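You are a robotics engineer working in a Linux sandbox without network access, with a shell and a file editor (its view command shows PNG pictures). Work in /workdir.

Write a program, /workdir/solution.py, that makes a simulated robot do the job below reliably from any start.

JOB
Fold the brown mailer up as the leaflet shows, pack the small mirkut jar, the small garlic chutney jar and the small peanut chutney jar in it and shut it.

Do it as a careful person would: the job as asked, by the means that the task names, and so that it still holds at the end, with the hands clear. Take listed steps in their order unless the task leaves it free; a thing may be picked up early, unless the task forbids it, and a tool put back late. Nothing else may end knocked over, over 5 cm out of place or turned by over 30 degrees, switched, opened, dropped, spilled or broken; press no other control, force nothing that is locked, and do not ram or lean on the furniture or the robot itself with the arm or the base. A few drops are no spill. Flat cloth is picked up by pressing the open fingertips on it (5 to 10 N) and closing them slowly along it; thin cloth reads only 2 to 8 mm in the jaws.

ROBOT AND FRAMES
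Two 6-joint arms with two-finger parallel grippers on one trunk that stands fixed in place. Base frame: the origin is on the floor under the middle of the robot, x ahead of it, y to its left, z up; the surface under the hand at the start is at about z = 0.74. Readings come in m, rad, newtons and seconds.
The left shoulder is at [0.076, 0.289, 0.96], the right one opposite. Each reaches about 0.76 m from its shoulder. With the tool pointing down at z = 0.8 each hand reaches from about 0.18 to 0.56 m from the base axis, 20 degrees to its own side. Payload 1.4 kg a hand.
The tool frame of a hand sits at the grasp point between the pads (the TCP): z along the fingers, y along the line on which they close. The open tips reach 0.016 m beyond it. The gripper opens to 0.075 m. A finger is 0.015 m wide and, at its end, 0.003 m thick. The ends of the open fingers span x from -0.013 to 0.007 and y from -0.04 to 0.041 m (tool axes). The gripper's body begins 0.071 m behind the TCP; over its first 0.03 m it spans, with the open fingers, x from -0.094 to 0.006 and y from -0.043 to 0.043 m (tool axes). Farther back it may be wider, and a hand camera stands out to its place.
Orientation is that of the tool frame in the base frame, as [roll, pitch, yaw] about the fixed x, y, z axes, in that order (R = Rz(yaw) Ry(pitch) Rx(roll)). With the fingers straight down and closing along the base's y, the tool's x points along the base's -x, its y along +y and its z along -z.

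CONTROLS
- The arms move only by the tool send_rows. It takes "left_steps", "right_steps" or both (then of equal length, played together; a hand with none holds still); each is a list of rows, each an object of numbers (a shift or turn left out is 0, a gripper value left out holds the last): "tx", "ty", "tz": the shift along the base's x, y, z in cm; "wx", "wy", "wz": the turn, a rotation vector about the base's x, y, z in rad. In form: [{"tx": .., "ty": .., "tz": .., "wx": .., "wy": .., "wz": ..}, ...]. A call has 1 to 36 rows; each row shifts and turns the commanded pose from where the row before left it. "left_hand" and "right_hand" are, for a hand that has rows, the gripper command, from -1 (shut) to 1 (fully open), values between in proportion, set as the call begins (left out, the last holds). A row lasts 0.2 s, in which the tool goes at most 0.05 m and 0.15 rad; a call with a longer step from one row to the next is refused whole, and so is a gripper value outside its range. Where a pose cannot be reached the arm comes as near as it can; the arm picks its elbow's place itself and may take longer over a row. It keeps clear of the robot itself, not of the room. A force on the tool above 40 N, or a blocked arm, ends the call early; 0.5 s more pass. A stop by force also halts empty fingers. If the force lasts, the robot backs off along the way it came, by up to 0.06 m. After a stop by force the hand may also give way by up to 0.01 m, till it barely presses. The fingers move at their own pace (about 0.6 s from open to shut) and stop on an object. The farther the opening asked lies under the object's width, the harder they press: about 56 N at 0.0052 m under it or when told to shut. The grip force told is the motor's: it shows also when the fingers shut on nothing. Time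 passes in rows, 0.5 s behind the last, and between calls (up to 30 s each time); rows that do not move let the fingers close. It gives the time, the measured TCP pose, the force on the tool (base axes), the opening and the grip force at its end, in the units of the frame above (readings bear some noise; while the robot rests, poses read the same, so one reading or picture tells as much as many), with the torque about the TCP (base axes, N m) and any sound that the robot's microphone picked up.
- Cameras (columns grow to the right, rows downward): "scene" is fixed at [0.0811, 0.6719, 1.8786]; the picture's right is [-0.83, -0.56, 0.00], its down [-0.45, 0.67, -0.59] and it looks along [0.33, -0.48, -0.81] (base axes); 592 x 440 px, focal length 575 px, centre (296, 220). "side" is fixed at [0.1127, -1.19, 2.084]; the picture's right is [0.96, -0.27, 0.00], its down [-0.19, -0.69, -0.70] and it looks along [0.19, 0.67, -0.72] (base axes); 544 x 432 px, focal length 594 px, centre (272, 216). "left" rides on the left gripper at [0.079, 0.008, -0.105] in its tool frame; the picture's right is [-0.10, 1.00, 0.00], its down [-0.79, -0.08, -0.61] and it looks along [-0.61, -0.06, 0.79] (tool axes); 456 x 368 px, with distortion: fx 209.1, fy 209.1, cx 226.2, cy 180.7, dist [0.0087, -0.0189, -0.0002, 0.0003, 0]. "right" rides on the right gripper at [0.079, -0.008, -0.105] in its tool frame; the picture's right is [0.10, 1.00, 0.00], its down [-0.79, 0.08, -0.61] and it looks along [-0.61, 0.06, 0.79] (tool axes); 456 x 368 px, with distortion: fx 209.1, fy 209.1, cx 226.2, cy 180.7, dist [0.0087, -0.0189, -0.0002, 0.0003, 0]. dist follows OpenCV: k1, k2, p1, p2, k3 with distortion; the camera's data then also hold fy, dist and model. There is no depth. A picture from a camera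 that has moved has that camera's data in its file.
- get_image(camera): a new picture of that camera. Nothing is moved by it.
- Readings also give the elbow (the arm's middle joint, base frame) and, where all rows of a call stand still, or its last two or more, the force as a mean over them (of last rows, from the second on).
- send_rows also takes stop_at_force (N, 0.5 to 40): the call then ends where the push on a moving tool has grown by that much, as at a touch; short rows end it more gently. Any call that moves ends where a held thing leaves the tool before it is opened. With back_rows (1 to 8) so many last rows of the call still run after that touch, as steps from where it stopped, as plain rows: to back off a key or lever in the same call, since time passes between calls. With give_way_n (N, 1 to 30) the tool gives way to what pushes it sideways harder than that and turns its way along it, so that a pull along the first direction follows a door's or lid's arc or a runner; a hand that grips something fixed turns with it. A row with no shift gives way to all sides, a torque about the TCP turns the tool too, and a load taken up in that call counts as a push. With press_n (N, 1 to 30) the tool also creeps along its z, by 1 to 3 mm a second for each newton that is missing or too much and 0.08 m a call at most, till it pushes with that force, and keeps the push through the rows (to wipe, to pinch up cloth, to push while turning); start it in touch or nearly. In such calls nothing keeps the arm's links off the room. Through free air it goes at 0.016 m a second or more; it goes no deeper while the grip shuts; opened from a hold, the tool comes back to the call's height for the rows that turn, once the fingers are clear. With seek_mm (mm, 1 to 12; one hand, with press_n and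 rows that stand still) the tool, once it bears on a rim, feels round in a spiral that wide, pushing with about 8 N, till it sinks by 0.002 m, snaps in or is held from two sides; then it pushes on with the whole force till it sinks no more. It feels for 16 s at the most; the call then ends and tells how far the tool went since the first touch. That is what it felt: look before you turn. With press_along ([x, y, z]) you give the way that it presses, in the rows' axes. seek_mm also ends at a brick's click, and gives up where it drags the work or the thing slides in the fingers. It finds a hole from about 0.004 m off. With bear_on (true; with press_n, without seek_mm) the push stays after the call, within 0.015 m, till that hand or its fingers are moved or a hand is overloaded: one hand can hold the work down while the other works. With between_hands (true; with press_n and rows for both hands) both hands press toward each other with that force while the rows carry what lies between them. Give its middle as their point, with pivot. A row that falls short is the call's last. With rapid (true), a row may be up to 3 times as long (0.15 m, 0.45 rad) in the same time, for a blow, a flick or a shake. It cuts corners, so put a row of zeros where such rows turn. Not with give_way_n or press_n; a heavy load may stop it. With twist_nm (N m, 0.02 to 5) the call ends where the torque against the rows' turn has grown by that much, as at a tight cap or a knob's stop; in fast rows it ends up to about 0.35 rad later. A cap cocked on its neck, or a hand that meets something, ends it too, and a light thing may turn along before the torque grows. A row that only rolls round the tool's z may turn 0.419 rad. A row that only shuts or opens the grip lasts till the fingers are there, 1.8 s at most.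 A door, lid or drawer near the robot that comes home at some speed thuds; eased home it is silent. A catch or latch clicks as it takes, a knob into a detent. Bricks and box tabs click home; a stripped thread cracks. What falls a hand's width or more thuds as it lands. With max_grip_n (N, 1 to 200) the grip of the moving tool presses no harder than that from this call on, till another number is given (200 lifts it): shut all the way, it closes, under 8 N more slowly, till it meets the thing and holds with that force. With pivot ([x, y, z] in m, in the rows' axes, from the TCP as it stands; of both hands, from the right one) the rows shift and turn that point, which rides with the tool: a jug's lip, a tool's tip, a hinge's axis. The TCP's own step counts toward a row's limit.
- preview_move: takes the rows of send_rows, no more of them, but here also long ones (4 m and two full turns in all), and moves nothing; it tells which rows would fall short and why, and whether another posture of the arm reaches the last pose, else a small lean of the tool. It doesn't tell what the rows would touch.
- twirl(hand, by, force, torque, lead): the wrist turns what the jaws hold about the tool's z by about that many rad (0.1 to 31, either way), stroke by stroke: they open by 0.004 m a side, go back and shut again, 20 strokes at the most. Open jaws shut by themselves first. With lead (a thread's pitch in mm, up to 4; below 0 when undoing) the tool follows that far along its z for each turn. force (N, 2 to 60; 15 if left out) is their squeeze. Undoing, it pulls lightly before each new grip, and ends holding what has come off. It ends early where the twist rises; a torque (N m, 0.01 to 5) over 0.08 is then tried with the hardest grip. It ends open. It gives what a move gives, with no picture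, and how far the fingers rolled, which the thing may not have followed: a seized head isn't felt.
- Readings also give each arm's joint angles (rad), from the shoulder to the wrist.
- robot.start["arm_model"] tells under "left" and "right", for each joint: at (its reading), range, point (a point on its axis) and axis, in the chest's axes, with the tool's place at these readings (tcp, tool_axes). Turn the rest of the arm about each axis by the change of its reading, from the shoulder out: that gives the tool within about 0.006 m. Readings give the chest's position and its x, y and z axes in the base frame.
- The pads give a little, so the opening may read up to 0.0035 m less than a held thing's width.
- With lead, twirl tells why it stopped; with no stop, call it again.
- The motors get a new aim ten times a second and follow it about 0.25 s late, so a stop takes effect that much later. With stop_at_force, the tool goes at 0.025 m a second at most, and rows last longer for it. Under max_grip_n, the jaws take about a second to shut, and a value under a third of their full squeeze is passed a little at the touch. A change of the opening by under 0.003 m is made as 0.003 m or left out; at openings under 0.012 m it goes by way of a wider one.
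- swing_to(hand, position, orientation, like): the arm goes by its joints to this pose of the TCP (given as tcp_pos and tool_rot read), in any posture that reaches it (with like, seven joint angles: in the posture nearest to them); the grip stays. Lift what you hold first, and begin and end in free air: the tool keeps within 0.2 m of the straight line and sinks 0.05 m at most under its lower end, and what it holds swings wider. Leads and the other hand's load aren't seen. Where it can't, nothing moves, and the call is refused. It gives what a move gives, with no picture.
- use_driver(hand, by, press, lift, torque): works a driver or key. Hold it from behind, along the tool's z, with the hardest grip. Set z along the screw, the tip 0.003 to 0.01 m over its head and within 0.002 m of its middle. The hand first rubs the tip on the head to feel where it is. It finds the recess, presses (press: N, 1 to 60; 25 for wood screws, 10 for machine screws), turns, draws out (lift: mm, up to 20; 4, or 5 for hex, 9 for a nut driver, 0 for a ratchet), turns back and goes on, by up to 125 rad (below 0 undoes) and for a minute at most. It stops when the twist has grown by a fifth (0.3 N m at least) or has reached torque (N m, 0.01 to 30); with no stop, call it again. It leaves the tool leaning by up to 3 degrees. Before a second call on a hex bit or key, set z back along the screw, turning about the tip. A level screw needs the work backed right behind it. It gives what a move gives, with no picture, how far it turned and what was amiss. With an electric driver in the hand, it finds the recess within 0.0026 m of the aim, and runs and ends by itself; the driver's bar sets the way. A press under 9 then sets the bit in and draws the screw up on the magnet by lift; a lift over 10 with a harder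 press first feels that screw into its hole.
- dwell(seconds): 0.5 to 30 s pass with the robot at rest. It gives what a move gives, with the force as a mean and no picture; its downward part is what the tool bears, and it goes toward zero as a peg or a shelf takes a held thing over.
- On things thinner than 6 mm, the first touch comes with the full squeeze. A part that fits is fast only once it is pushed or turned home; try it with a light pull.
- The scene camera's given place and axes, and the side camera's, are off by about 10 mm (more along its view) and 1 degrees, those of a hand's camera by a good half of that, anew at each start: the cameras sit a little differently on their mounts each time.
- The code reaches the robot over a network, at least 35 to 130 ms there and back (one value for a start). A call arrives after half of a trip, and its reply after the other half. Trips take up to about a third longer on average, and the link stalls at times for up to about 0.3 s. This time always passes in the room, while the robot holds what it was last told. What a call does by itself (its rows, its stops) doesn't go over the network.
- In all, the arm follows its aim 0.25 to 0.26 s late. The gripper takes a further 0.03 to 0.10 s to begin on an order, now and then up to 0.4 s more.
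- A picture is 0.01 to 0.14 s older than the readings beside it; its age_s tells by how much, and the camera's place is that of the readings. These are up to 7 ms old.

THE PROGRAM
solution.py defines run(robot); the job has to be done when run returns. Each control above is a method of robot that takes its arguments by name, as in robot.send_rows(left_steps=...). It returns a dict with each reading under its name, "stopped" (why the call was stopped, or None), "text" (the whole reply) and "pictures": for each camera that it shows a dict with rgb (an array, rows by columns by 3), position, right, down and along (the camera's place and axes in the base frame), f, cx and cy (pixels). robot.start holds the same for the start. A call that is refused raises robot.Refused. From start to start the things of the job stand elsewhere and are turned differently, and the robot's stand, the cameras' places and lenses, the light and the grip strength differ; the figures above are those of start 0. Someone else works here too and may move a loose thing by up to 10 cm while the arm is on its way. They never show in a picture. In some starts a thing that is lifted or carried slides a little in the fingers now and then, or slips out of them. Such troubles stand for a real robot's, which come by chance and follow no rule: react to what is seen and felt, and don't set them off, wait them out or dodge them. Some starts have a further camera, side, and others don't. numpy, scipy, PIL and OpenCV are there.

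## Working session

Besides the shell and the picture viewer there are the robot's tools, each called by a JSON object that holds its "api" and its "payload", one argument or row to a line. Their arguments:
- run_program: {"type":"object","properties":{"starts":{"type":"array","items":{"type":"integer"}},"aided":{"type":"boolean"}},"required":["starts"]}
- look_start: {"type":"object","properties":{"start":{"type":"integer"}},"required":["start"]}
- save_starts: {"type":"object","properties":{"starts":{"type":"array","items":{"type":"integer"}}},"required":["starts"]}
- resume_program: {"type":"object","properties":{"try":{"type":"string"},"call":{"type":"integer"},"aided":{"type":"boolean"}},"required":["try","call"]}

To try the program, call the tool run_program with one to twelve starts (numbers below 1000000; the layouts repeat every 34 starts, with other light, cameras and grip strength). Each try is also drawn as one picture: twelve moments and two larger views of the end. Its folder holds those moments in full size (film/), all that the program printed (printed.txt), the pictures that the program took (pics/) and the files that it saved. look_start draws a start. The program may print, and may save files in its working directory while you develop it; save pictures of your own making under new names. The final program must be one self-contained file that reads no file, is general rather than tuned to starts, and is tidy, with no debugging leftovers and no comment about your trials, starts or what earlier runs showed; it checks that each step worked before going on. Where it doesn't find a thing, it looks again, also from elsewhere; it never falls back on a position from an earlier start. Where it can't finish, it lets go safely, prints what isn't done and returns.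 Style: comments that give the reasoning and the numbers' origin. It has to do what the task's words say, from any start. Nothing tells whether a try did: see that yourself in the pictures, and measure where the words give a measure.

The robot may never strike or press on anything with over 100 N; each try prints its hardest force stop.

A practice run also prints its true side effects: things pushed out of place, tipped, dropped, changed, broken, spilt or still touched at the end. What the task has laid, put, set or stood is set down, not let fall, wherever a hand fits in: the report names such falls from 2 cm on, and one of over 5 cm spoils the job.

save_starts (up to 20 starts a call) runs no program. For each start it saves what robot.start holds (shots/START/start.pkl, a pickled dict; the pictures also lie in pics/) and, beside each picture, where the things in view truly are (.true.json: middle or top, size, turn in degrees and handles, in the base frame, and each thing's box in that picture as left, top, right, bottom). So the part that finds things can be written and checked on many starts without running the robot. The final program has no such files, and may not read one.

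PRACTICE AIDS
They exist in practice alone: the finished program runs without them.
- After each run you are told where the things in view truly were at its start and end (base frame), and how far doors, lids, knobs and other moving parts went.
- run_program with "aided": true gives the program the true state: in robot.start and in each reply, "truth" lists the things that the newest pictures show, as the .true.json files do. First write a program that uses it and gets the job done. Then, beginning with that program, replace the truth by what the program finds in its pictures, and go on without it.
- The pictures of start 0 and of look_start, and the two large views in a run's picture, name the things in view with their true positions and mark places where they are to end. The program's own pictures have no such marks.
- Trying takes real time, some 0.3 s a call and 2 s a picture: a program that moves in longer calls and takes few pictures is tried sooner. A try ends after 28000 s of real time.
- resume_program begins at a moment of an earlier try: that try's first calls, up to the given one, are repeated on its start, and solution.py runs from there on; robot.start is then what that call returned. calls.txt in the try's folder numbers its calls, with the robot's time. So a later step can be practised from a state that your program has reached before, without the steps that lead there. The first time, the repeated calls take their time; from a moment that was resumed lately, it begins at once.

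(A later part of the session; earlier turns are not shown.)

```bash
cd /workdir && cat src/d_arm.py
```

```text
# ---------------------------------------------------------------- arms

# The corners of a hand, in its tool frame: tips, gripper body, camera and wrist.
HAND_CORNERS = np.array([mm(x, s * y, z) for s in (1, -1) for x, y, z in (
    (0, 41, 16), (6, 45, -68), (-94, 45, -68), (6, 45, -101), (-94, 45, -101), (98, 20, -97), (98, 20, -124),
    (-10, 34, -200), (-78, 34, -200))])


def over_deck(T):
    """How far a hand at T stays from the robot's deck, which fills x < 0.15 and z < 0.845."""
    return (apply(T, HAND_CORNERS)[:, ::2] - [0.15, 0.845]).max(1).min()


class Arm:
    """One arm's kinematics, with the errors of its readings.

    The readings come from the motors. The true tool pose follows from them by an offset
    in each joint and a small shift of the arm's foot; both are fitted to pictures.
    """
    JOINTS = [0, 1, 3, 4, 5, 6]  # the third of the seven readings is a fixed link
    STIFFNESS = np.array([75, 75, 80, 10, 10.5, 5])  # N m per radian that a joint trails its command

    def __init__(self, side, start):
        model, chest = start['arm_model'][side], np.array(start['chest position'])
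        self.side = side
        self.rest = np.array(model['at'])[self.JOINTS]
        self.limits = np.array(model['range'])[self.JOINTS]
        self.limits[2, 0] = 0.35  # the elbow is straight at 0.24 rad: stay on this side of that
        self.pivots = np.array(model['point'])[self.JOINTS] + chest
        self.axes = unit(np.array(model['axis'])[self.JOINTS])
        self.rest_tool = pose(Rotation.from_matrix(np.array(model['tool_axes']).T).as_matrix(),
                              model['tcp'] + chest)
        self.errors = np.zeros(12)
        self.sightings = []
        self.read(start)
        self.mount = inverse(self.reading) @ given_pose(start['pictures'][side])
        self.resync()

    def read(self, reply):
        def get(name):
            return np.array(reply[f'{self.side}_{name}'])
        self.reading = pose(Rotation.from_euler('xyz', get('tool_rot')).as_matrix(), get('tcp_pos'))
        self.q = get('joint angles')[self.JOINTS]
        self.gap = float(get('finger_gap'))
        self.force = get('ft_force')

    def resync(self):
        """Take the arm's place as its command, as the robot does after a stop."""
        self.command, self.command_q = self.reading, self.q
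        self.load = np.zeros(3)  # the force at the fingertips that the commands make up for
        self.lead = np.zeros(6)  # how far the joints' commands run ahead for it

    def take_up(self, most):
        """Make up for the present effort in the commands to come, up to `most` newtons."""
        effort = self.effort
        self.load = effort * min(1, most / (np.linalg.norm(effort) + 1e-9))

    def chain(self, q):
        """Tool pose, and each joint's pivot and axis, at these joint angles."""
        T, pivots, axes = np.eye(4), [], []
        for pivot, axis, angle in zip(self.pivots, self.axes, q - self.rest):
            pivots.append(T[:3, :3] @ pivot + T[:3, 3])
            axes.append(T[:3, :3] @ axis)
            T = T @ about(pivot, exp(axis * angle))
        return T @ self.rest_tool, np.array(pivots), np.array(axes)

    def solve(self, T, q):
        """Joint angles near q for the tool pose T, and by how much they miss it (m)."""
        best, damping = None, 2e-5
        for _ in range(40):
            now, pivots, axes = self.chain(q)
            miss = offset(T, now) * [1, 1, 1, 0.2, 0.2, 0.2]  # a radian counts as 0.2 m
            if best is None or np.linalg.norm(miss) < np.linalg.norm(best[1]):
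                best = (q, miss, np.vstack([np.cross(axes, now[:3, 3] - pivots).T, 0.2 * axes.T]))
                damping = max(2e-5, damping / 3)
            else:
                damping *= 8
            q, miss, J = best
            if np.linalg.norm(miss) < 2e-5 or damping > 1:
                break
            # A joint that would run on into its limit takes no part in the step.
            pull = J.T @ miss
            J = J * ~((q <= self.limits[:, 0]) & (pull < 0) | (q >= self.limits[:, 1]) & (pull > 0))
            step = J.T @ np.linalg.solve(J @ J.T + damping * np.eye(6), miss)
            q = np.clip(q + step * min(1, 0.4 / (np.abs(step).max() + 1e-9)), *self.limits.T)
        return best[0], np.linalg.norm(best[1])

    def foot(self, errors):
        return pose(p=errors[6:9]) @ about(self.pivots[0], exp(errors[9:]))

    def true(self, reading, q, errors=None):
        errors = self.errors if errors is None else errors
        return self.foot(errors) @ self.chain(q + errors[:6])[0] @ inverse(self.chain(q)[0]) @ reading

    @property
    def tool(self):
        """Where the tool truly is."""
        return self.true(self.reading, self.q)

    @property
    def aim(self):
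        """Where the tool is meant to be."""
        q = self.command_q - self.lead
        return self.true(self.chain(q)[0] @ inverse(self.chain(self.command_q)[0]) @ self.command, q)

    def levers(self, q, at=(0, 0, TIP)):
        """Each joint's torque for a newton along each axis at the tool point `at`."""
        T, pivots, axes = self.chain(q + self.errors[:6])
        return np.cross(axes, apply(T, at) - pivots)

    def force_for(self, shift):
        """The force at the fingertips that moves them by this much in the soft joints."""
        levers = self.levers(self.q)
        # At full stretch the arm is rigid one way; 2000 N/m bounds the answer there.
        return np.linalg.solve(levers.T @ (levers / self.STIFFNESS[:, None]) + np.eye(3) / 2000, shift)

    @property
    def lag(self):
        """From the fingertips to where they are meant to be."""
        return apply(self.aim, TIP * Z) - apply(self.tool, TIP * Z)

    @property
    def effort(self):
        """The force that the fingertips exert, as the joints' give shows it."""
        return self.load + self.force_for(self.lag)

    def command_for(self, T, q):
        """The command that truly gives T, its joint angles, and the miss if out of reach."""
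        flexed = inverse(self.foot(self.errors)) @ T
        limits = self.limits
        self.limits = limits + self.errors[:6, None] + [0.02, -0.02]
        q, miss = self.solve(flexed, q + self.errors[:6])
        self.limits = limits
        q = q - self.errors[:6]
        return self.chain(q)[0], q, miss

    def posture(self, T):
        """Joint angles for T with the elbow up, from no matter where, and the miss."""
        reach = T[:3, 3] - 0.2 * T[:3, 2] - self.pivots[0]
        tries = []
        for roll in (0, 1.5, -1.5):
            q = np.array([-np.arctan2(reach[1], reach[0]) * -self.axes[0, 2], 0.8, 1.5, 0.5, np.pi / 2, roll])
            tries.append(self.command_for(T, q)[1:])
            if tries[-1][1] < 1e-4:
                break
        return min(tries, key=lambda t: t[1])

    def ease(self, T):
        """How far the joints stay from their limits at T (rad); below 0 if it is out of reach."""
        if over_deck(T) < 0.012:
            return -1
        q, miss = self.posture(T)
        return -1 - miss if miss > 0.001 else np.minimum(q - self.limits[:, 0], self.limits[:, 1] - q).min()

    def bearing(self, point):
        """The heading from the arm's foot to a point."""
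        return np.degrees(np.arctan2(*(point - self.pivots[0])[1::-1]))

    def pushing(self, T, force, at=(0, 0, TIP)):
        """The pose to aim for so that the tool, held up at T, pushes with this force at its point `at`."""
        q, _ = self.posture(T)
        ahead = q + self.levers(q, at) @ np.asarray(force, float) / self.STIFFNESS
        return self.true(self.chain(ahead)[0], ahead) @ inverse(self.true(self.chain(q)[0], q)) @ T

    def calibrate(self):
        """Fit the errors to the camera poses sighted so far; returns the largest miss at the fingertips."""
        # Expected sizes: 2 degrees a joint; 20 mm and 1 degree at the foot.
        expected = np.r_[[0.035] * 6, [0.02] * 3, 0.015, 0.015, 0.03]

        def misses(errors):
            return np.concatenate([weight @ offset(seen, self.true(reading, q, errors) @ self.mount)
                                   for reading, q, seen, weight in self.sightings] + [errors / expected])
        self.errors = least_squares(misses, self.errors, loss='soft_l1', f_scale=2, x_scale=1e-2, xtol=1e-4).x
        return max(np.linalg.norm(offset(seen @ inverse(self.mount), self.true(reading, q))[:3])
                   for reading, q, seen, _ in self.sightings)


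def hand(point, heading=0, lean=0, spin=0, at=(0, 0, TIP), side=0):
    """A tool pose that has the tool point `at` on `point`.

    The fingers point down, swung by `side` to the left of `heading` and by `lean` toward it. With spin 0 the camera
    trails and the fingers close across the heading; spin turns the tool about its own
    axis, anticlockwise as seen from above.
    """
    R = turn(Z, heading) @ turn(Y, -lean) @ turn(X, side) @ turn(Z, spin) @ np.diag([-1.0, 1.0, -1.0])
    return pose(R, np.asarray(point, float) - R @ np.asarray(at, float))


def blend(A, B, t):
    return nudged(A, t * offset(B, A))


class Rig:
    """The robot, moved and seen in true coordinates."""
    carrying = False
    clicks = 0

    def __init__(self, robot):
        self.robot = robot
        self.arms = {side: Arm(side, robot.start) for side in ('left', 'right')}
        self.left, self.right = self.arms.values()
        self.fixed = {name: given_pose(picture) for name, picture in robot.start['pictures'].items()
                      if name not in self.arms}
        self.reply = robot.start

    def look(self, camera):
        picture = self.robot.get_image(camera=camera)['pictures'][camera]
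        if camera in self.fixed:
            return View(picture, self.fixed[camera])
        arm = self.arms[camera]
        return View(picture, arm.tool @ arm.mount)

    def take(self, reply):
        self.reply = reply
        self.clicks += reply.get('heard', '').count('click')
        for arm in self.arms.values():
            arm.read(reply)

    def move(self, paths, speed=0.15, hold=0, gaps=None, **options):
        """Lead each arm of `paths` through its poses, in step; False if it was stopped."""
        paths = {arm: [path] if isinstance(path, np.ndarray) else list(path) for arm, path in paths.items()}
        tracks = {arm: [arm.aim] for arm in paths}
        for k in range(max(1, *map(len, paths.values()))):
            legs = {arm: (tracks[arm][-1], path[k] if k < len(path) else tracks[arm][-1])
                    for arm, path in paths.items()}
            spans = np.array([offset(b, a) for a, b in legs.values()])
            # A row may turn 0.15 rad; slow moves also turn more slowly.
            n = max(np.linalg.norm(spans[:, :3], axis=1).max() / (speed * ROW),
                    np.linalg.norm(spans[:, 3:], axis=1).max() / min(0.135, 0.05 + speed))
            n = max(1, int(np.ceil(n - 0.01)))
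            for arm, (a, b) in legs.items():
                tracks[arm] += [blend(a, b, (i + 1) / n) for i in range(n)]
        plans = {arm: [(arm.command, arm.command_q)] for arm in paths}
        for poses in zip(*[track[1:] for track in tracks.values()]):
            goals = []
            for arm, T in zip(paths, poses):
                _, q, miss = arm.command_for(T, plans[arm][-1][1] - arm.lead)
                if miss > 0.02:
                    raise Blocked('a place is out of reach')
                arm.lead = arm.levers(q) @ arm.load / arm.STIFFNESS
                goals.append(np.clip(q + arm.lead, *(arm.limits + [0.01, -0.01]).T))
            # Near the edge of its reach an arm swings more than the path asks: add rows there.
            spans = np.array([offset(arm.chain(q)[0], plans[arm][-1][0]) for arm, q in zip(paths, goals)])
            n = int(np.ceil(max(np.linalg.norm(spans[:, :3], axis=1).max() / 0.049,
                                np.linalg.norm(spans[:, 3:], axis=1).max() / 0.148, 1)))
            for arm, q in zip(paths, goals):
                begin, end = plans[arm][-1][0], arm.chain(q)[0]
                plans[arm] += [(blend(begin, end, (i + 1) / n), q) for i in range(n)]
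        for plan in plans.values():
            plan += plan[-1:] * hold
        return self.play(plans, gaps or {}, options)

    def swing(self, goals, speed=0.25, hold=0, gaps=None):
        """Take each arm to its pose by turning its joints evenly; for free air only."""
        paths = {}
        for arm, T in goals.items():
            q, miss = arm.posture(T)
            if miss > 0.02:
                raise Blocked('a place is out of reach')
            paths[arm], arm.load, arm.lead = (arm.command_q, q), np.zeros(3), np.zeros(6)
        n = 0
        while True:  # as many rows as it takes to keep each within the limits of a row
            n += 1
            plans = {arm: [(arm.chain(q)[0], q) for q in np.linspace(*ends, n + 1)] for arm, ends in paths.items()}
            for arm, plan in plans.items():
                plan[0] = (arm.command, arm.command_q)
            spans = np.array([offset(b[0], a[0]) for plan in plans.values() for a, b in zip(plan, plan[1:])])
            excess = max(np.linalg.norm(spans[:, :3], axis=1).max() / min(0.049, speed * ROW),
                         np.linalg.norm(spans[:, 3:], axis=1).max() / 0.148)
            if excess <= 1:
                break
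            n = max(n, int(n * excess) - 1) if n < 3 else n
        for plan in plans.values():
            plan += plan[-1:] * hold
        return self.play(plans, gaps or {}, {})

    def play(self, plans, gaps, options):
        """Send the rows between the planned commands, 36 a call; False if they were cut short."""
        while len(next(iter(plans.values()))) > 1:
            call = dict(options)
            for arm, plan in plans.items():
                steps = [offset(b[0], a[0]) * [100, 100, 100, 1, 1, 1] for a, b in zip(plan[:36], plan[1:])]
                call[arm.side + '_steps'] = [dict(zip(('tx', 'ty', 'tz', 'wx', 'wy', 'wz'), np.round(s, 6).tolist()))
                                             for s in steps]
                if arm in gaps:
                    call[arm.side + '_hand'] = float(np.clip(2 * gaps[arm] / MAX_GAP - 1, -1, 1))
            self.take(self.robot.send_rows(**call))
            stopped, done = self.reply['stopped'] or '', len(steps)
            slipped = 'left the tool' in stopped
            if slipped and not self.carrying:
                # Card that turns between the fingers counts as lost, which also takes the push off
                # the other hand. Lead both back to the plan.
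                done = min(done, int(re.search(r'row (\d+)', stopped).group(1)))
                for arm in self.arms.values():
                    rest = plans.get(arm, [(arm.command, arm.command_q)] * len(next(iter(plans.values()))))[done:]
                    arm.resync()
                    call[arm] = [(blend(arm.command, rest[0][0], t), rest[0][1]) for t in np.arange(5) / 5] + rest
                plans = {arm: call[arm] for arm in self.arms.values()}
            elif stopped or any('out of reach' in key for key in self.reply):
                for arm in self.arms.values():
                    arm.resync()
                if 'stop_at_force' in options or self.carrying:
                    return False
                raise Blocked('a hand was stopped: ' + (stopped or 'out of reach'))
            else:
                plans = {arm: plan[done:] for arm, plan in plans.items()}
                for arm, plan in plans.items():
                    arm.command, arm.command_q = plan[0]
        return True

    def grip(self, gaps, hold=3, **options):
        """Set the openings of these arms and wait for the fingers."""
        return self.move({arm: [] for arm in gaps}, hold=hold, gaps=gaps, **options)

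    def follow(self, paths, most, speed=0.1, gaps=None, **options):
        """As move, but after each pose the arms take up the load that held them back,
        up to `most` newtons, so that they keep to their paths under it."""
        paths = {arm: [path] if isinstance(path, np.ndarray) else list(path) for arm, path in paths.items()}
        for k in range(max(map(len, paths.values()))):
            if not self.move({arm: path[k:k + 1] for arm, path in paths.items()}, speed, gaps=gaps, **options):
                return False
            for arm in paths:
                arm.take_up(most)
        return True

    def settle(self, *arms, most=5, within=0.0015):
        """Bring the fingertips to where they are meant to be, with `most` newtons at most."""
        for _ in range(3):
            if max(np.linalg.norm(arm.lag) for arm in arms) < within:
                break
            for arm in arms:
                arm.take_up(most)
            self.move({arm: [] for arm in arms}, hold=1)

    def dwell(self, seconds):
        self.take(self.robot.dwell(seconds=seconds))
```

```bash
cd /workdir && cat src/f_fold.py
```

```text
# ---------------------------------------------------------------- folding

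class Steps:
    """The steps of the job. Places are given in mm in the mailer's frame."""

    def __init__(self, rig):
        self.rig, self.box = rig, None
        self.angles = dict.fromkeys(PANELS, 0)  # as last seen
        self.expected = {}  # the angles that the steps since then should have changed

    def at(self, point, heading=0, lean=0, spin=0, side=0, at=(0, 0, 16)):
        return self.box @ hand(mm(*point), heading, lean, spin, mm(*at), side)

    def push(self, arm, T, force, at=(0, 0, 16)):
        return arm.pushing(T, self.box[:3, :3] @ np.array(force, float), mm(*at))

    def home(self, arm):
        """High over the box's front corner, from where the hand's camera sees all of it."""
        s = sign(arm)
        near = np.clip([*self.box[:2, 3], yaw_of(self.box)], (0.36, 0.02, -10), (0.47, 0.2, 20))
        return on_table(*near) @ hand(mm(-80, s * 125, 200), -s * 52, 25)

    def go_home(self):
        self.rig.swing({arm: self.home(arm) for arm in self.rig.arms.values()}, gaps=dict.fromkeys(self.rig.arms.values(), MAX_GAP))

    def shifted(self, T, x, y, z):
        return pose(p=self.box[:3, :3] @ mm(x, y, z)) @ T

    def hold_down(self, arm, hold, force):
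        """Press the shut fingers of an arm that hovers over `hold` on the card there."""
        self.rig.move({arm: [raised(hold, 75), raised(hold, 14)]})
        self.rig.settle(arm, within=0.002)
        self.rig.move({arm: [hold, self.push(arm, hold, force)]}, speed=0.04)

    def hover(self, hold):
        """Above the walls and clear of the upright lid."""
        return self.shifted(hold, -40, 0, 120)

    def let_go(self, arm, hold):
        self.rig.move({arm: [hold, raised(hold, 75), self.hover(hold)]})

    def hold_inside(self, arm, y=58):
        s = sign(arm)
        return self.at((10, s * y, 3), 0, 13, -s * 90, -s * 15)

    def hold_bottom(self, arm):
        s = sign(arm)
        return self.at((6, s * 47, 3), 0, 13, -s * 90, -s * 24)

    def hold_flap(self, arm):
        s = sign(arm)
        return self.at((-5, s * 160, 3), 0, 6, side=-s * 28)

    def raise_front(self):
        rig, left, right = self.rig, self.rig.left, self.rig.right
        self.expected = {'bottom': 15, 'back': 20, 'front': 47}
        pad = (0, 27, 16)
        hold = self.at((105, 5, 3), 0, 10, 0, -30)

        def edge(x, z, lean=5):
            return self.at((x, -45, z), 0, lean, 90, 22, pad)

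        def arc(angle, along, across, lean=5, radius=180):
            c, s = cs(angle)
            return self.push(right, edge(56.5 - radius * c, radius * s + 2, lean),
                             (along * c + across * s, 1, across * c - along * s), pad)

        def gripped(bottom, front, at=(0, 0, 16)):
            point = (56.5 - 113 * cs(bottom)[0] - 32 * cs(front)[0], -45, 113 * cs(bottom)[1] + 32 * cs(front)[1])
            return self.at(point, 0, 90 - front, 90, 22, at)

        rig.swing({left: raised(hold, 50), right: edge(-135, 50)}, gaps={left: 0, right: 0.054})
        rig.move({left: raised(hold, 8), right: edge(-133, 10)}, speed=0.1)
        rig.move({left: hold, right: edge(-133, 2)}, speed=0.03)
        rig.move({left: self.push(left, hold, (-7, -5, -28)), right: arc(0, 0, -5)}, speed=0.06, hold=1)
        rig.move({right: [arc(*a) for a in ((0, 14, -6), (0, 14, -1), (5, 14, 1), (14, 14, 2.5), (25, 14, 3))]},
                 speed=0.06, hold=10)
        rig.move({right: [edge(-135, 80), edge(-138, 12, 18)]}, speed=0.12)
        rig.move({right: [edge(-138, 2, 18), arc(0, 0, -4, 18), arc(0, 8, -4, 18), arc(0, 8, -1, 18)]}, speed=0.05)
        rig.move({right: [arc(*a) for a in ((10, 8, 2, 20), (20, 7, 3, 25, 178), (30, 5, 3, 30, 175),
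                                            (40, 2, 2, 35, 165), (50, 0, 1, 35, 150), (55, 0, 1, 35, 145))]}, speed=0.08)
        self.note('lifted')
        rig.move({right: gripped(55, 55, (0, 12, 16))}, gaps={right: 0.024}, speed=0.05)
        rig.move({right: gripped(55, 55)}, gaps={right: 0}, max_grip_n=25, speed=0.02, hold=4)
        rig.move({right: [gripped(45, 75), gripped(35, 90), gripped(30, 100)]}, speed=0.08)
        self.note('front gripped', right)
        rig.move({left: [hold, raised(hold, 70)]})
        rig.move({right: [gripped(15, 100), gripped(0, 100)], left: self.at((60, 70, 150), 0, 10, 0, -30)}, speed=0.1, hold=5)
        rig.move({right: gripped(0, 90)}, gaps={right: 0.03}, speed=0.1)
        rig.move({right: [raised(gripped(0, 90), 60), self.at((-80, -70, 150), 0, 10, 70, 22)]})

    def set_front(self, seconds=12):
        rig, left, right = self.rig, self.rig.left, self.rig.right
        self.expected = {'bottom': 15, 'back': 20, 'front': 86, 'left front ear': -11, 'right front ear': -11}
        pad, begin = (0, 15, 16), min(self.angles['front'], 90)
        inside = self.at((25, 15, 3), 0, 5, 0, -25)

        def outside(angle, force=0, lean=0, radius=55, clear=1.5):
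            c, s = cs(angle)
            T = self.at((-56.5 - radius * c - clear * s, -50, 1.5 + radius * s - clear * c), 0, lean, 90, 28, pad)
            return self.push(right, T, (0.8 * force * s, 0, force * c), pad)
        c, s = cs(begin)
        behind = self.at((-68 - 67 * c, -50, 67 * s - 14), 0, 0, 90, 28, pad)
        rig.swing({left: raised(inside, 110), right: raised(behind, 50)}, gaps={left: 0, right: 0.03})
        rig.move({left: raised(inside, 10), right: behind}, speed=0.1)
        rig.move({left: [inside, self.push(left, inside, (-2, -4, -18))]}, speed=0.04, hold=1)
        rig.move({right: [outside(90, 1, 0, 48), outside(105, 2), outside(125, 4, 5), outside(150, 13, 10)]}, speed=0.1)
        rig.dwell(seconds)
        self.note('front held', right)
        rig.move({right: [outside(125, 0, 5), outside(100), outside(80, 0, 0, 52, 5), outside(80, 0, 0, 110, 5)]}, speed=0.12)
        rig.move({left: [inside, raised(inside, 110)]}, speed=0.12)

    def hook(self, angle, heading, lean, y=83):
        c, s = cs(angle)
        return self.at((56.5 + 214 * c + 7 * s, y, 214 * s - 7 * c), heading, lean, 90, at=(0, 0, -14))

    def raise_back(self, seconds=12):
        rig, left, right, hook = self.rig, self.rig.left, self.rig.right, self.hook
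        self.expected = {'bottom': 0, 'back': 87, 'left back ear': -11, 'right back ear': -11}

        def roof(angle, radius, lean, spin, force=0):
            c, s = cs(angle)
            T = self.at((56.5 + radius * c + 1.5 * s, 52, 1.5 + radius * s - 1.5 * c), -85, lean, spin, at=(6, 0, 16))
            return self.push(left, T, (-0.8 * force * s, 0, force * c))
        hold, begin = self.hold_flap(right), min(self.angles['back'] - 8, 60)
        heading, lean = np.interp(begin, (13, 60), (-55, -72)), np.interp(begin, (13, 45), (68, 80))
        rig.swing({right: self.hover(hold), left: self.at((40, 200, 190), -50, 50, 50)}, gaps={right: 0, left: 0})
        self.hold_down(right, hold, (0, 4, -18))
        rig.move({left: raised(hook(begin, heading, lean, 160), 60)})
        rig.move({left: [hook(begin, heading, lean, 160), hook(begin, heading, lean)]}, speed=0.1)
        rig.move({left: [hook(*a) for a in ((25, -60, 75), (45, -68, 80), (60, -72, 80), (75, -75, 80), (90, -78, 80),
                                            (105, -80, 80), (118, -85, 72)) if a[0] > begin + 5]})
        self.note('hooked', left)
        down = [roof(126, 195, 50, 70), roof(130, 150, 38, 50, 2), roof(134, 110, 30, 45, 3), roof(138, 85, 25, 45, 4)]
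        rig.move({left: down}, speed=0.12)
        self.note('slid', left)
        rig.move({left: roof(148, 84, 25, 45, 11)}, speed=0.08)
        rig.dwell(seconds)
        self.note('back held', left)
        rig.move({left: down[::-1] + [hook(118, -85, 72), hook(100, -80, 80), hook(80, -75, 80), hook(80, -75, 80, 170)]})
        rig.move({left: self.at((-10, 190, 200), -50, 50, 50)})
        self.let_go(right, hold)
        self.note('back')

    def fold_back_ear(self, worker, holder):
        rig, s = self.rig, sign(worker)
        name = worker.side + ' back ear'
        self.expected = {name: 82, 'back': 78}

        def ear(angle, heading, lean, spin, clear, force=0, out=38, up=20):
            panel = self.box @ fold({'back': 84, name: angle})[name]
            T = hand(apply(panel, mm(56.5 + up, s * (95 + out), -clear)), yaw_of(self.box) - s * heading, lean, -s * spin)
            return worker.pushing(T, force * panel[:3, 2])
        hold = self.hold_inside(holder)
        begin = min(0, self.angles.get(name, 0))
        beside = ear(begin, 80, 48, -88, 18, out=68, up=35)
        rig.swing({holder: self.hover(hold), worker: self.shifted(beside, -45, s * 40, 80)}, gaps={holder: 0, worker: 0})
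        self.hold_down(holder, hold, (0, s * 2, -20))
        rig.move({worker: [self.shifted(beside, -10, s * 20, 35), beside]}, speed=0.12)
        rig.settle(worker)
        rig.move({worker: ear(begin, 80, 47, -82, 22, out=33, up=24)}, speed=0.05)
        self.note('ready')
        rig.move({worker: [ear(*a, up=24) for a in ((20, 80, 47, -82, 8, 2, 34), (45, 76, 49, -84, 7, 2, 37),
                                                    (65, 60, 50, -85, 6, 2, 37))]}, speed=0.1, hold=3)
        self.note('hooked')
        rig.move({worker: [ear(45, 70, 49, -84, 10, out=42), self.at((15, s * 175, 30), -s * 70, 48, s * 84),
                           self.at((5, s * 175, 30), -s * 72, 44, -s * 10), ear(30, 75, 44, 12, 20, out=44)]})
        self.note('again')
        rig.move({worker: [ear(*a) for a in ((45, 68, 44, 18, 5, 2), (85, 58, 44, 28, 4, 2), (115, 59, 44, 26, 4, 2),
                                             (142, 60, 44, 25, 3, 2))]}, speed=0.1, hold=25)
        self.note('ear held')
        rig.move({worker: [ear(100, 58, 44, 28, 10), ear(70, 58, 44, 28, 25), self.at((10, s * 170, 110), -s * 58, 35, -s * 20)]})
        self.let_go(holder, hold)

    def fold_front_ear(self, worker, holder):
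        rig, s = self.rig, sign(worker)
        name = worker.side + ' front ear'
        self.expected = {name: 82}

        def ear(angle, twist=0, front=self.angles['front']):
            grasp = pose(np.column_stack([-s * Y, np.cross(X, -s * Y), X]) @ turn(Z, s * twist), mm(-106.5, s * 126, 1.5))
            return self.box @ fold({'front': front, name: angle})[name] @ grasp
        hold, begin = self.hold_flap(holder), self.angles.get(name, 0)
        first = ear(begin + 5, 25 - begin)
        rig.swing({holder: self.hover(hold), worker: raised(first, 70)}, gaps={holder: 0, worker: 0.045})
        self.hold_down(holder, hold, (0, s * 4, -16))
        rig.move({worker: [raised(first, 40), first]}, speed=0.07)
        rig.move({worker: ear(30)}, gaps={worker: 0}, max_grip_n=15, speed=0.03, hold=3)
        rig.move({worker: [ear(a) for a in range(40, 146, 15)]}, speed=0.1, hold=25)
        rig.move({worker: [ear(a) for a in (130, 115, 100)] + [ear(84, 0, 95), ear(82, 0, 88)]}, speed=0.1)
        rig.grip({worker: 0.025})
        rig.move({worker: raised(ear(82, 0, 88), 60)}, speed=0.12)
        self.note('front ear')
        self.let_go(holder, hold)

    def nudge_back(self):
        rig, left, hook = self.rig, self.rig.left, self.hook
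        self.expected = {'back': 87}
        aside, hold = self.at((-10, 190, 200), -50, 50, 50), self.hold_flap(rig.right)
        rig.swing({rig.right: self.hover(hold), left: aside}, gaps={rig.right: 0, left: 0})
        self.hold_down(rig.right, hold, (0, 4, -16))
        rig.move({left: [hook(65, -72, 80, 170), hook(65, -72, 80), hook(85, -76, 80), hook(102, -80, 80),
                         hook(80, -75, 80), hook(80, -75, 80, 170), aside]}, gaps={left: 0})
        self.let_go(rig.right, hold)
        self.note('nudged')

    def fold_side(self, worker, holder):
        rig, s, hold = self.rig, sign(worker), self.hold_bottom(holder)
        flat = self.angles[worker.side + ' outer'] < 25
        self.expected = {f'{worker.side} {part}': 50 for part in ('outer', 'rim', 'inner')}  # if it springs back
        rig.swing({holder: self.hover(hold), worker: self.at((0, s * 220, 85 if flat else 150), 0, 5 if flat else 25, 0, -s * 10)},
                  gaps={holder: 0, worker: 0.052})
        self.hold_down(holder, hold, (0, s * 5, -24))
        if flat:
            self.lift_side(worker)
        self.roll_side(worker, flat)
        if self.lock_side(worker):
            self.expected = dict.fromkeys(self.expected, 90)
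        rig.move({worker: [self.at((5, s * 95, 60), 0, 40), self.at((-50, s * 125, 130), 0, 25)]})
        self.let_go(holder, hold)

    def lift_side(self, worker):
        rig, s = self.rig, sign(worker)
        pad = (0, s * 26, 16)

        def outer(y, z, side, lean):
            return self.at((0, s * y, z), 0, lean, 0, -s * side, pad)

        def arc(angle, along, across, side=10, lean=3, radius=139):
            c, sine = cs(angle)
            return self.push(worker, outer(98.2 + radius * c, radius * sine + 2, side, lean),
                             (0, -s * (along * c + across * sine), across * c - along * sine), pad)
        rig.move({worker: outer(247, 14, 10, 3)}, speed=0.12)
        rig.move({worker: [outer(246, 2, 10, 3), arc(0, 0, -4)]}, speed=0.04)
        rig.move({worker: [arc(0, 10, -5), arc(0, 10, -1), arc(5, 10, 1), arc(14, 10, 1.5, 14)]}, speed=0.06)
        self.note('a14')
        rig.move({worker: [arc(*a) for a in ((25, 8, 1.5, 20, 6), (37, 5, 1.5, 25, 10, 136), (50, 2, 1.5, 30, 15, 128),
                                             (70, 0, 1.5, 28, 22, 122), (90, 0, 2, 25, 24, 120))] + [outer(76, 114, 28, 24)]},
                 speed=0.1, hold=3)
        self.note('swept', worker)
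        rig.move({worker: [outer(110, 125, 25, 24), outer(150, 155, 15, 24), outer(255, 150, 5, 24), outer(255, 98, 5, 24)]})
        self.note('free')

    def roll_side(self, worker, fresh):
        rig, s = self.rig, sign(worker)

        def inner(y, z, inward=0, down=0, side=0, lean=42, x=30, gap=52):
            pad = (0, -s * gap / 2, 16)
            return self.push(worker, self.at((x, s * y, z), 0, lean, 0, -s * side, pad), (0, -s * inward, -down), pad)
        if fresh:
            path = [(200, 100, 0, 0, 0, 30, 5), (120, 108, 1, 0, 8, 36, 20), (75, 108, 3, 1, 8)]
        else:  # it has sprung back half rolled: push on the inner wall wherever that is
            name, begin = worker.side + ' inner', self.angles[worker.side + ' outer']
            spots = [apply(fold(self.angles | {worker.side + ' outer': angle})[name], mm(0, s * 215, -clear))
                     for angle, clear in ((begin, 25), (begin, 0), ((begin + 90) / 2, 0))]
            path = [(1000 * s * y, 1000 * z, force, force, 8, 36, 20) for (_, y, z), force in zip(spots, (0, 1, 2))]
        path += [step for step in ((54, 90, 3, 3, 5), (52, 72, 2, 4), (53, 50, 1, 3), (55, 38, 1, 2)) if step[1] < path[-1][1]]
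        rig.move({worker: [inner(*step) for step in path]}, speed=0.1, hold=1)
        self.note('down', worker)
        rig.move({worker: [inner(67, 34, 1, 1, gap=34), inner(71, 26, 0, 1, gap=34)]}, speed=0.05, gaps={worker: 0.034}, max_grip_n=50)
        self.note('34', worker)

    def lock_side(self, worker):
        rig, s, clicks = self.rig, sign(worker), self.rig.clicks

        def astride(z, up=0, y=95):
            return self.push(worker, self.at((32, s * y, z), 0, 44), (0, 0, up))

        def palm(force):
            return self.push(worker, self.at((32, s * 95, 19), 0, 44), (0, 0, -force), (0, 0, -64))
        for force in (20, 24, 26, 26):
            if rig.clicks >= clicks + 2:
                break
            if not worker.gap < 0.0145:
                rig.move({worker: astride(22, y=89)}, speed=0.06, gaps={worker: 0.024})
                rig.settle(worker, most=4, within=0.003)
                self.note('low', worker)
                worker.load = np.zeros(3)
                rig.move({worker: [astride(24, 1, 93), astride(32, 5)]}, speed=0.03, gaps={worker: 0}, max_grip_n=10, hold=2)
                self.note('drawn', worker)
            rig.grip({worker: 0}, max_grip_n=55, hold=5)
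            self.note('squeezed', worker)
            if worker.gap > 0.011:
                rig.grip({worker: 0.024})
                continue
            rig.grip({worker: 0}, max_grip_n=16, hold=3)
            rig.move({worker: [palm(8), palm(force)]}, speed=0.07, hold=1)
            self.note(f'press {force}', worker)
            if rig.clicks < clicks + 2:
                rig.grip({worker: 0}, max_grip_n=45, hold=4)
                self.note('squeezed', worker)
            rig.grip({worker: 0.014}, hold=4)
            self.note('loose', worker)
            rig.move({worker: palm(0)}, speed=0.1)
        rig.grip({worker: 0.03}, hold=1)
        return rig.clicks > clicks

    def pack_jar(self, name, y):
        rig, arm, lean = self.rig, self.rig.right, 27 if y > 0 else 22
        top = self.find_jar(name)
        for _ in range(4):  # look again from close by until the jar has stayed where it was
            grasp = hand(top - mm(0, 0, 26), arm.bearing(top), lean)
            rig.swing({arm: raised(grasp, 110)}, gaps={arm: 0.07})
            rig.move({arm: raised(grasp, 48)}, speed=0.1)
            rig.settle(arm)
            seen = fit_jar([rig.look(arm.side)], name, top)
            if seen is not None and np.linalg.norm(seen - top) < 0.02:
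                break
            rig.move({arm: raised(grasp, 110)})
            top = self.find_jar(name)
        else:
            return
        self.note_jar(name, seen)
        grasp = pose(p=seen - top) @ grasp

        def slot(y, z):
            foot = mm(2, y, 3 + z)
            return self.box @ about(foot, turn(Y, -6)) @ hand(foot + mm(0, 0, 18), 90, lean)
        rig.move({arm: [raised(grasp, 40), grasp]}, speed=0.08, hold=1)
        self.note('at jar', arm)
        rig.grip({arm: 0}, max_grip_n=35, hold=6)
        outside = self.shifted(slot(-50, 95), -15, -110, 0)
        rig.carrying = True
        held = rig.follow({arm: [raised(grasp, 12), raised(grasp, 85)]}, 4) and arm.gap > 0.035
        self.note('lifted', arm)
        held = held and rig.move({arm: [outside, slot(y - 6, 95)]}) and rig.move({arm: slot(y - 6, 75)}, speed=0.06, hold=1)
        if held:
            rig.settle(arm)
            rig.move({arm: [slot(y - 6, 6), slot(y, 5), slot(y, -1)]}, speed=0.06, hold=2)
            self.note('down', arm)
        rig.carrying, arm.load = False, np.zeros(3)
        if not held:
            raise Blocked('the jar has slipped')
        rig.grip({arm: 0.056}, hold=3)
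        rig.move({arm: [slot(y, 35), slot(y - 10, 90), outside]}, speed=0.1)

    def note_jar(self, name, seen):
        pass

    def hold_side(self, arm):
        return self.at((-22, sign(arm) * 95, 52), 0, 50)

    def grip_side(self, arm):
        rig, hold = self.rig, self.hold_side(arm)
        rig.move({arm: raised(hold, 35)}, gaps={arm: 0.03}, speed=0.08)
        rig.settle(arm)
        rig.move({arm: hold}, speed=0.08)
        rig.grip({arm: 0}, max_grip_n=35, hold=4)
        rig.move({arm: self.push(arm, hold, (0, 0, -14))}, speed=0.08)

    def leave_side(self, arm):
        rig, hold = self.rig, self.hold_side(arm)
        rig.move({arm: arm.tool}, speed=0.08)
        rig.grip({arm: 0.03})
        rig.move({arm: [raised(hold, 30), self.at((-50, sign(arm) * 105, 110), 0, 42), self.at((-50, sign(arm) * 190, 140), 0, 42)]})

    def fold_wing(self, worker, holder):
        rig, s, gap = self.rig, sign(worker), 70
        self.expected = {worker.side + ' wing': 96}

        def wing(angle, heading, clear, out=40):
            c, sine = cs(angle)
            return self.at((57.7 - out * sine + clear * c, s * (87.7 + out * c + clear * sine), 122), -s * heading, 66,
                           at=(0, -s * gap / 2, 16))
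        rig.swing({holder: raised(self.hold_side(holder), 50), worker: wing(0, 55, 0, 105)}, gaps={worker: gap / 1000})
        self.grip_side(holder)
        self.note('held', holder)
        rig.move({worker: wing(0, 55, 30, 85)}, speed=0.1)
        rig.settle(worker)
        rig.move({worker: wing(0, 55, 30, 35)}, speed=0.1)
        for step in ((20, 55, 8), (45, 55, 3), (70, 62, 1), (95, 68, 0), (120, 75, 0), (145, 78, 0)):
            rig.follow({worker: wing(*step)}, 7, speed=0.08)
        rig.settle(worker, most=7, within=0.004)
        self.note('pushed', worker)
        worker.load = np.zeros(3)
        rig.move({worker: self.at((53, s * 55, 122), -s * 78, 66)}, gaps={worker: 0}, max_grip_n=12, speed=0.04)
        for _ in range(3):
            if worker.gap > 0.014:
                rig.grip({worker: 0}, hold=1)
        rig.dwell(1.5)
        self.note('squeezed', worker)
        rig.move({worker: [wing(130, 78, 0), wing(100, 70, 6)]}, gaps={worker: gap / 1000}, speed=0.06)
        rig.move({worker: [wing(70, 60, 10), wing(30, 55, 0, 100), self.at((-20, s * 200, 150), -s * 30, 50)]})
        self.leave_side(holder)

    def on_tuck(self, lid, tuck, gap, y, side, clear=0, out=34):
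        """The left hand astride the lid's ridge, its near fingertip on the tuck."""
        panel = self.box @ fold({'back': 90, 'lid': lid, 'tuck': tuck})['tuck']
        return hand(apply(panel, mm(234 + out, y, -clear)), yaw_of(self.box), max(0, lid - 40), -90, mm(0, -gap / 2, 16), side)

    def fold_tuck(self):
        rig, left, right = self.rig, self.rig.left, self.rig.right
        self.expected = {'tuck': 75, 'lid': 2}

        def gripped(angle, lid=6, back=0):
            R = turn(Z, 35) @ np.column_stack([-X, Z, Y])
            panel = self.box @ fold({'back': 90, 'lid': lid, 'tuck': angle})['tuck']
            return panel @ pose(R, mm(265, -50, 1.5) - R @ mm(0, 0, 16 + back))

        def peg(angle, lid=3, clear=0):
            return self.on_tuck(lid, angle, 62, 42, -32, clear, 38)
        aside = self.at((20, 130, 215), 0, 8, -90, -40)
        rig.swing({right: gripped(0, 0, 60), left: aside}, gaps={right: 0.04, left: 0.062})
        rig.settle(right, left)
        rig.move({right: gripped(0, 0)}, speed=0.08)
        rig.grip({right: 0}, max_grip_n=45, hold=5)
        self.note('tuck gripped', right)
        rig.move({right: [self.push(right, gripped(a, lid), (0, 0, -3)) for a, lid in ((5, 3), (30, 6), (55, 6), (80, 6))]}, speed=0.08)
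        self.note('twisted', right)
        rig.move({left: peg(80, 6, 25)}, speed=0.12)
        rig.move({left: self.push(left, peg(80, 6), (0, 0, -4))}, speed=0.05)
        self.note('taken', left, right)
        rig.grip({right: 0.025}, hold=1)
        rig.move({right: [gripped(80, 6, 20), gripped(74, 6, 80)]}, speed=0.1)
        self.note('handed over', left)
        left.load = -5 * Z
        for angle in (90, 105, 120, 133):
            rig.follow({left: peg(angle)}, 10, speed=0.08)
            self.note(f'peg {angle}', left)
        rig.settle(left, most=10, within=0.003)
        rig.dwell(3)
        self.note('pushed', left)
        left.load = np.zeros(3)
        rig.move({left: [peg(110), peg(85, 0), peg(70, 0, 15), aside]}, speed=0.08)
        rig.move({right: self.at((-40, -170, 200), 50, 40), left: self.shifted(aside, -60, 30, 10)})
        self.note('tuck')

    def shut(self):
        rig, left, right = self.rig, self.rig.left, self.rig.right
        begin, bent = self.angles['back'] + self.angles['lid'] - 90, self.angles['tuck']
        self.expected = {'lid': 90, 'tuck': 88}

        def front(x, z=30, y=0):
            return self.at((x, y, z), 65, 62, 82, at=(6, 0, 16))

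        def vee(lid, gap, tuck=113, clear=0, out=40):
            return self.on_tuck(lid, tuck, gap, 12, -42, clear, out)

        def top(angle, lean, force=0, clear=0, side=-42):
            panel, pad = self.box @ fold({'back': 90, 'lid': angle})['lid'], mm(0, 29, 16)
            T = hand(apply(panel, mm(205, 12, -clear)), yaw_of(self.box), lean, -90, pad, side)
            return left.pushing(T, -force * Z, pad)
        away = self.at((-105, -140, 130), 60, 45, 50)
        rig.swing({right: away, left: self.at((-20, 200, 170), -30, 50)}, gaps={right: 0, left: 0.058})
        rig.move({right: front(-80, 70, -100)})
        rig.move({right: [front(-75, 40, -40), front(-70)], left: [self.at((20, 170, 215), -10, 15, -70, -35), vee(begin, 58, bent, 25)]})
        rig.settle(right, left)
        rig.move({right: front(-59), left: vee(begin, 58, bent)}, speed=0.06)
        self.note('ready', left, right)
        for tuck in (100, 113):
            rig.follow({left: vee(begin + 3, 58, tuck)}, 7, speed=0.06)
            self.note(f'tuck {tuck}', left)
        rig.move({left: vee(begin + 5, 41)}, gaps={left: 0.02}, max_grip_n=6, speed=0.025, hold=3)
        self.note('pinched', left)
        for lid in (14, 21, 28, 37, 46, 55, 64):
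            if lid > begin + 5:
                gap = 1000 * left.gap
                rig.follow({left: vee(lid, gap, out=np.clip((gap - 3) / 1.02, 15, 42)), right: front(-59)}, 9, speed=0.06)
                self.note(f'lid {lid}', left, right)
        left.load, right.load = np.zeros(3), np.zeros(3)
        rig.move({left: top(72, 20, 3), right: front(-75, 40, -100)}, gaps={left: 0.058}, speed=0.08)
        self.note('in', left)
        rig.move({left: [top(82, 10, 5, side=-30), top(90, 5, 9, side=-25)]}, speed=0.06, hold=10)
        self.note('pressed', left)
        rig.move({left: [top(90, 5, side=-25), top(90, 5, 0, 80, -25)]}, speed=0.08, hold=5)
        rig.move({right: [front(-85, 70, -110), away]})
        self.note('released')

    def note(self, tag, *arms):
        pass
```

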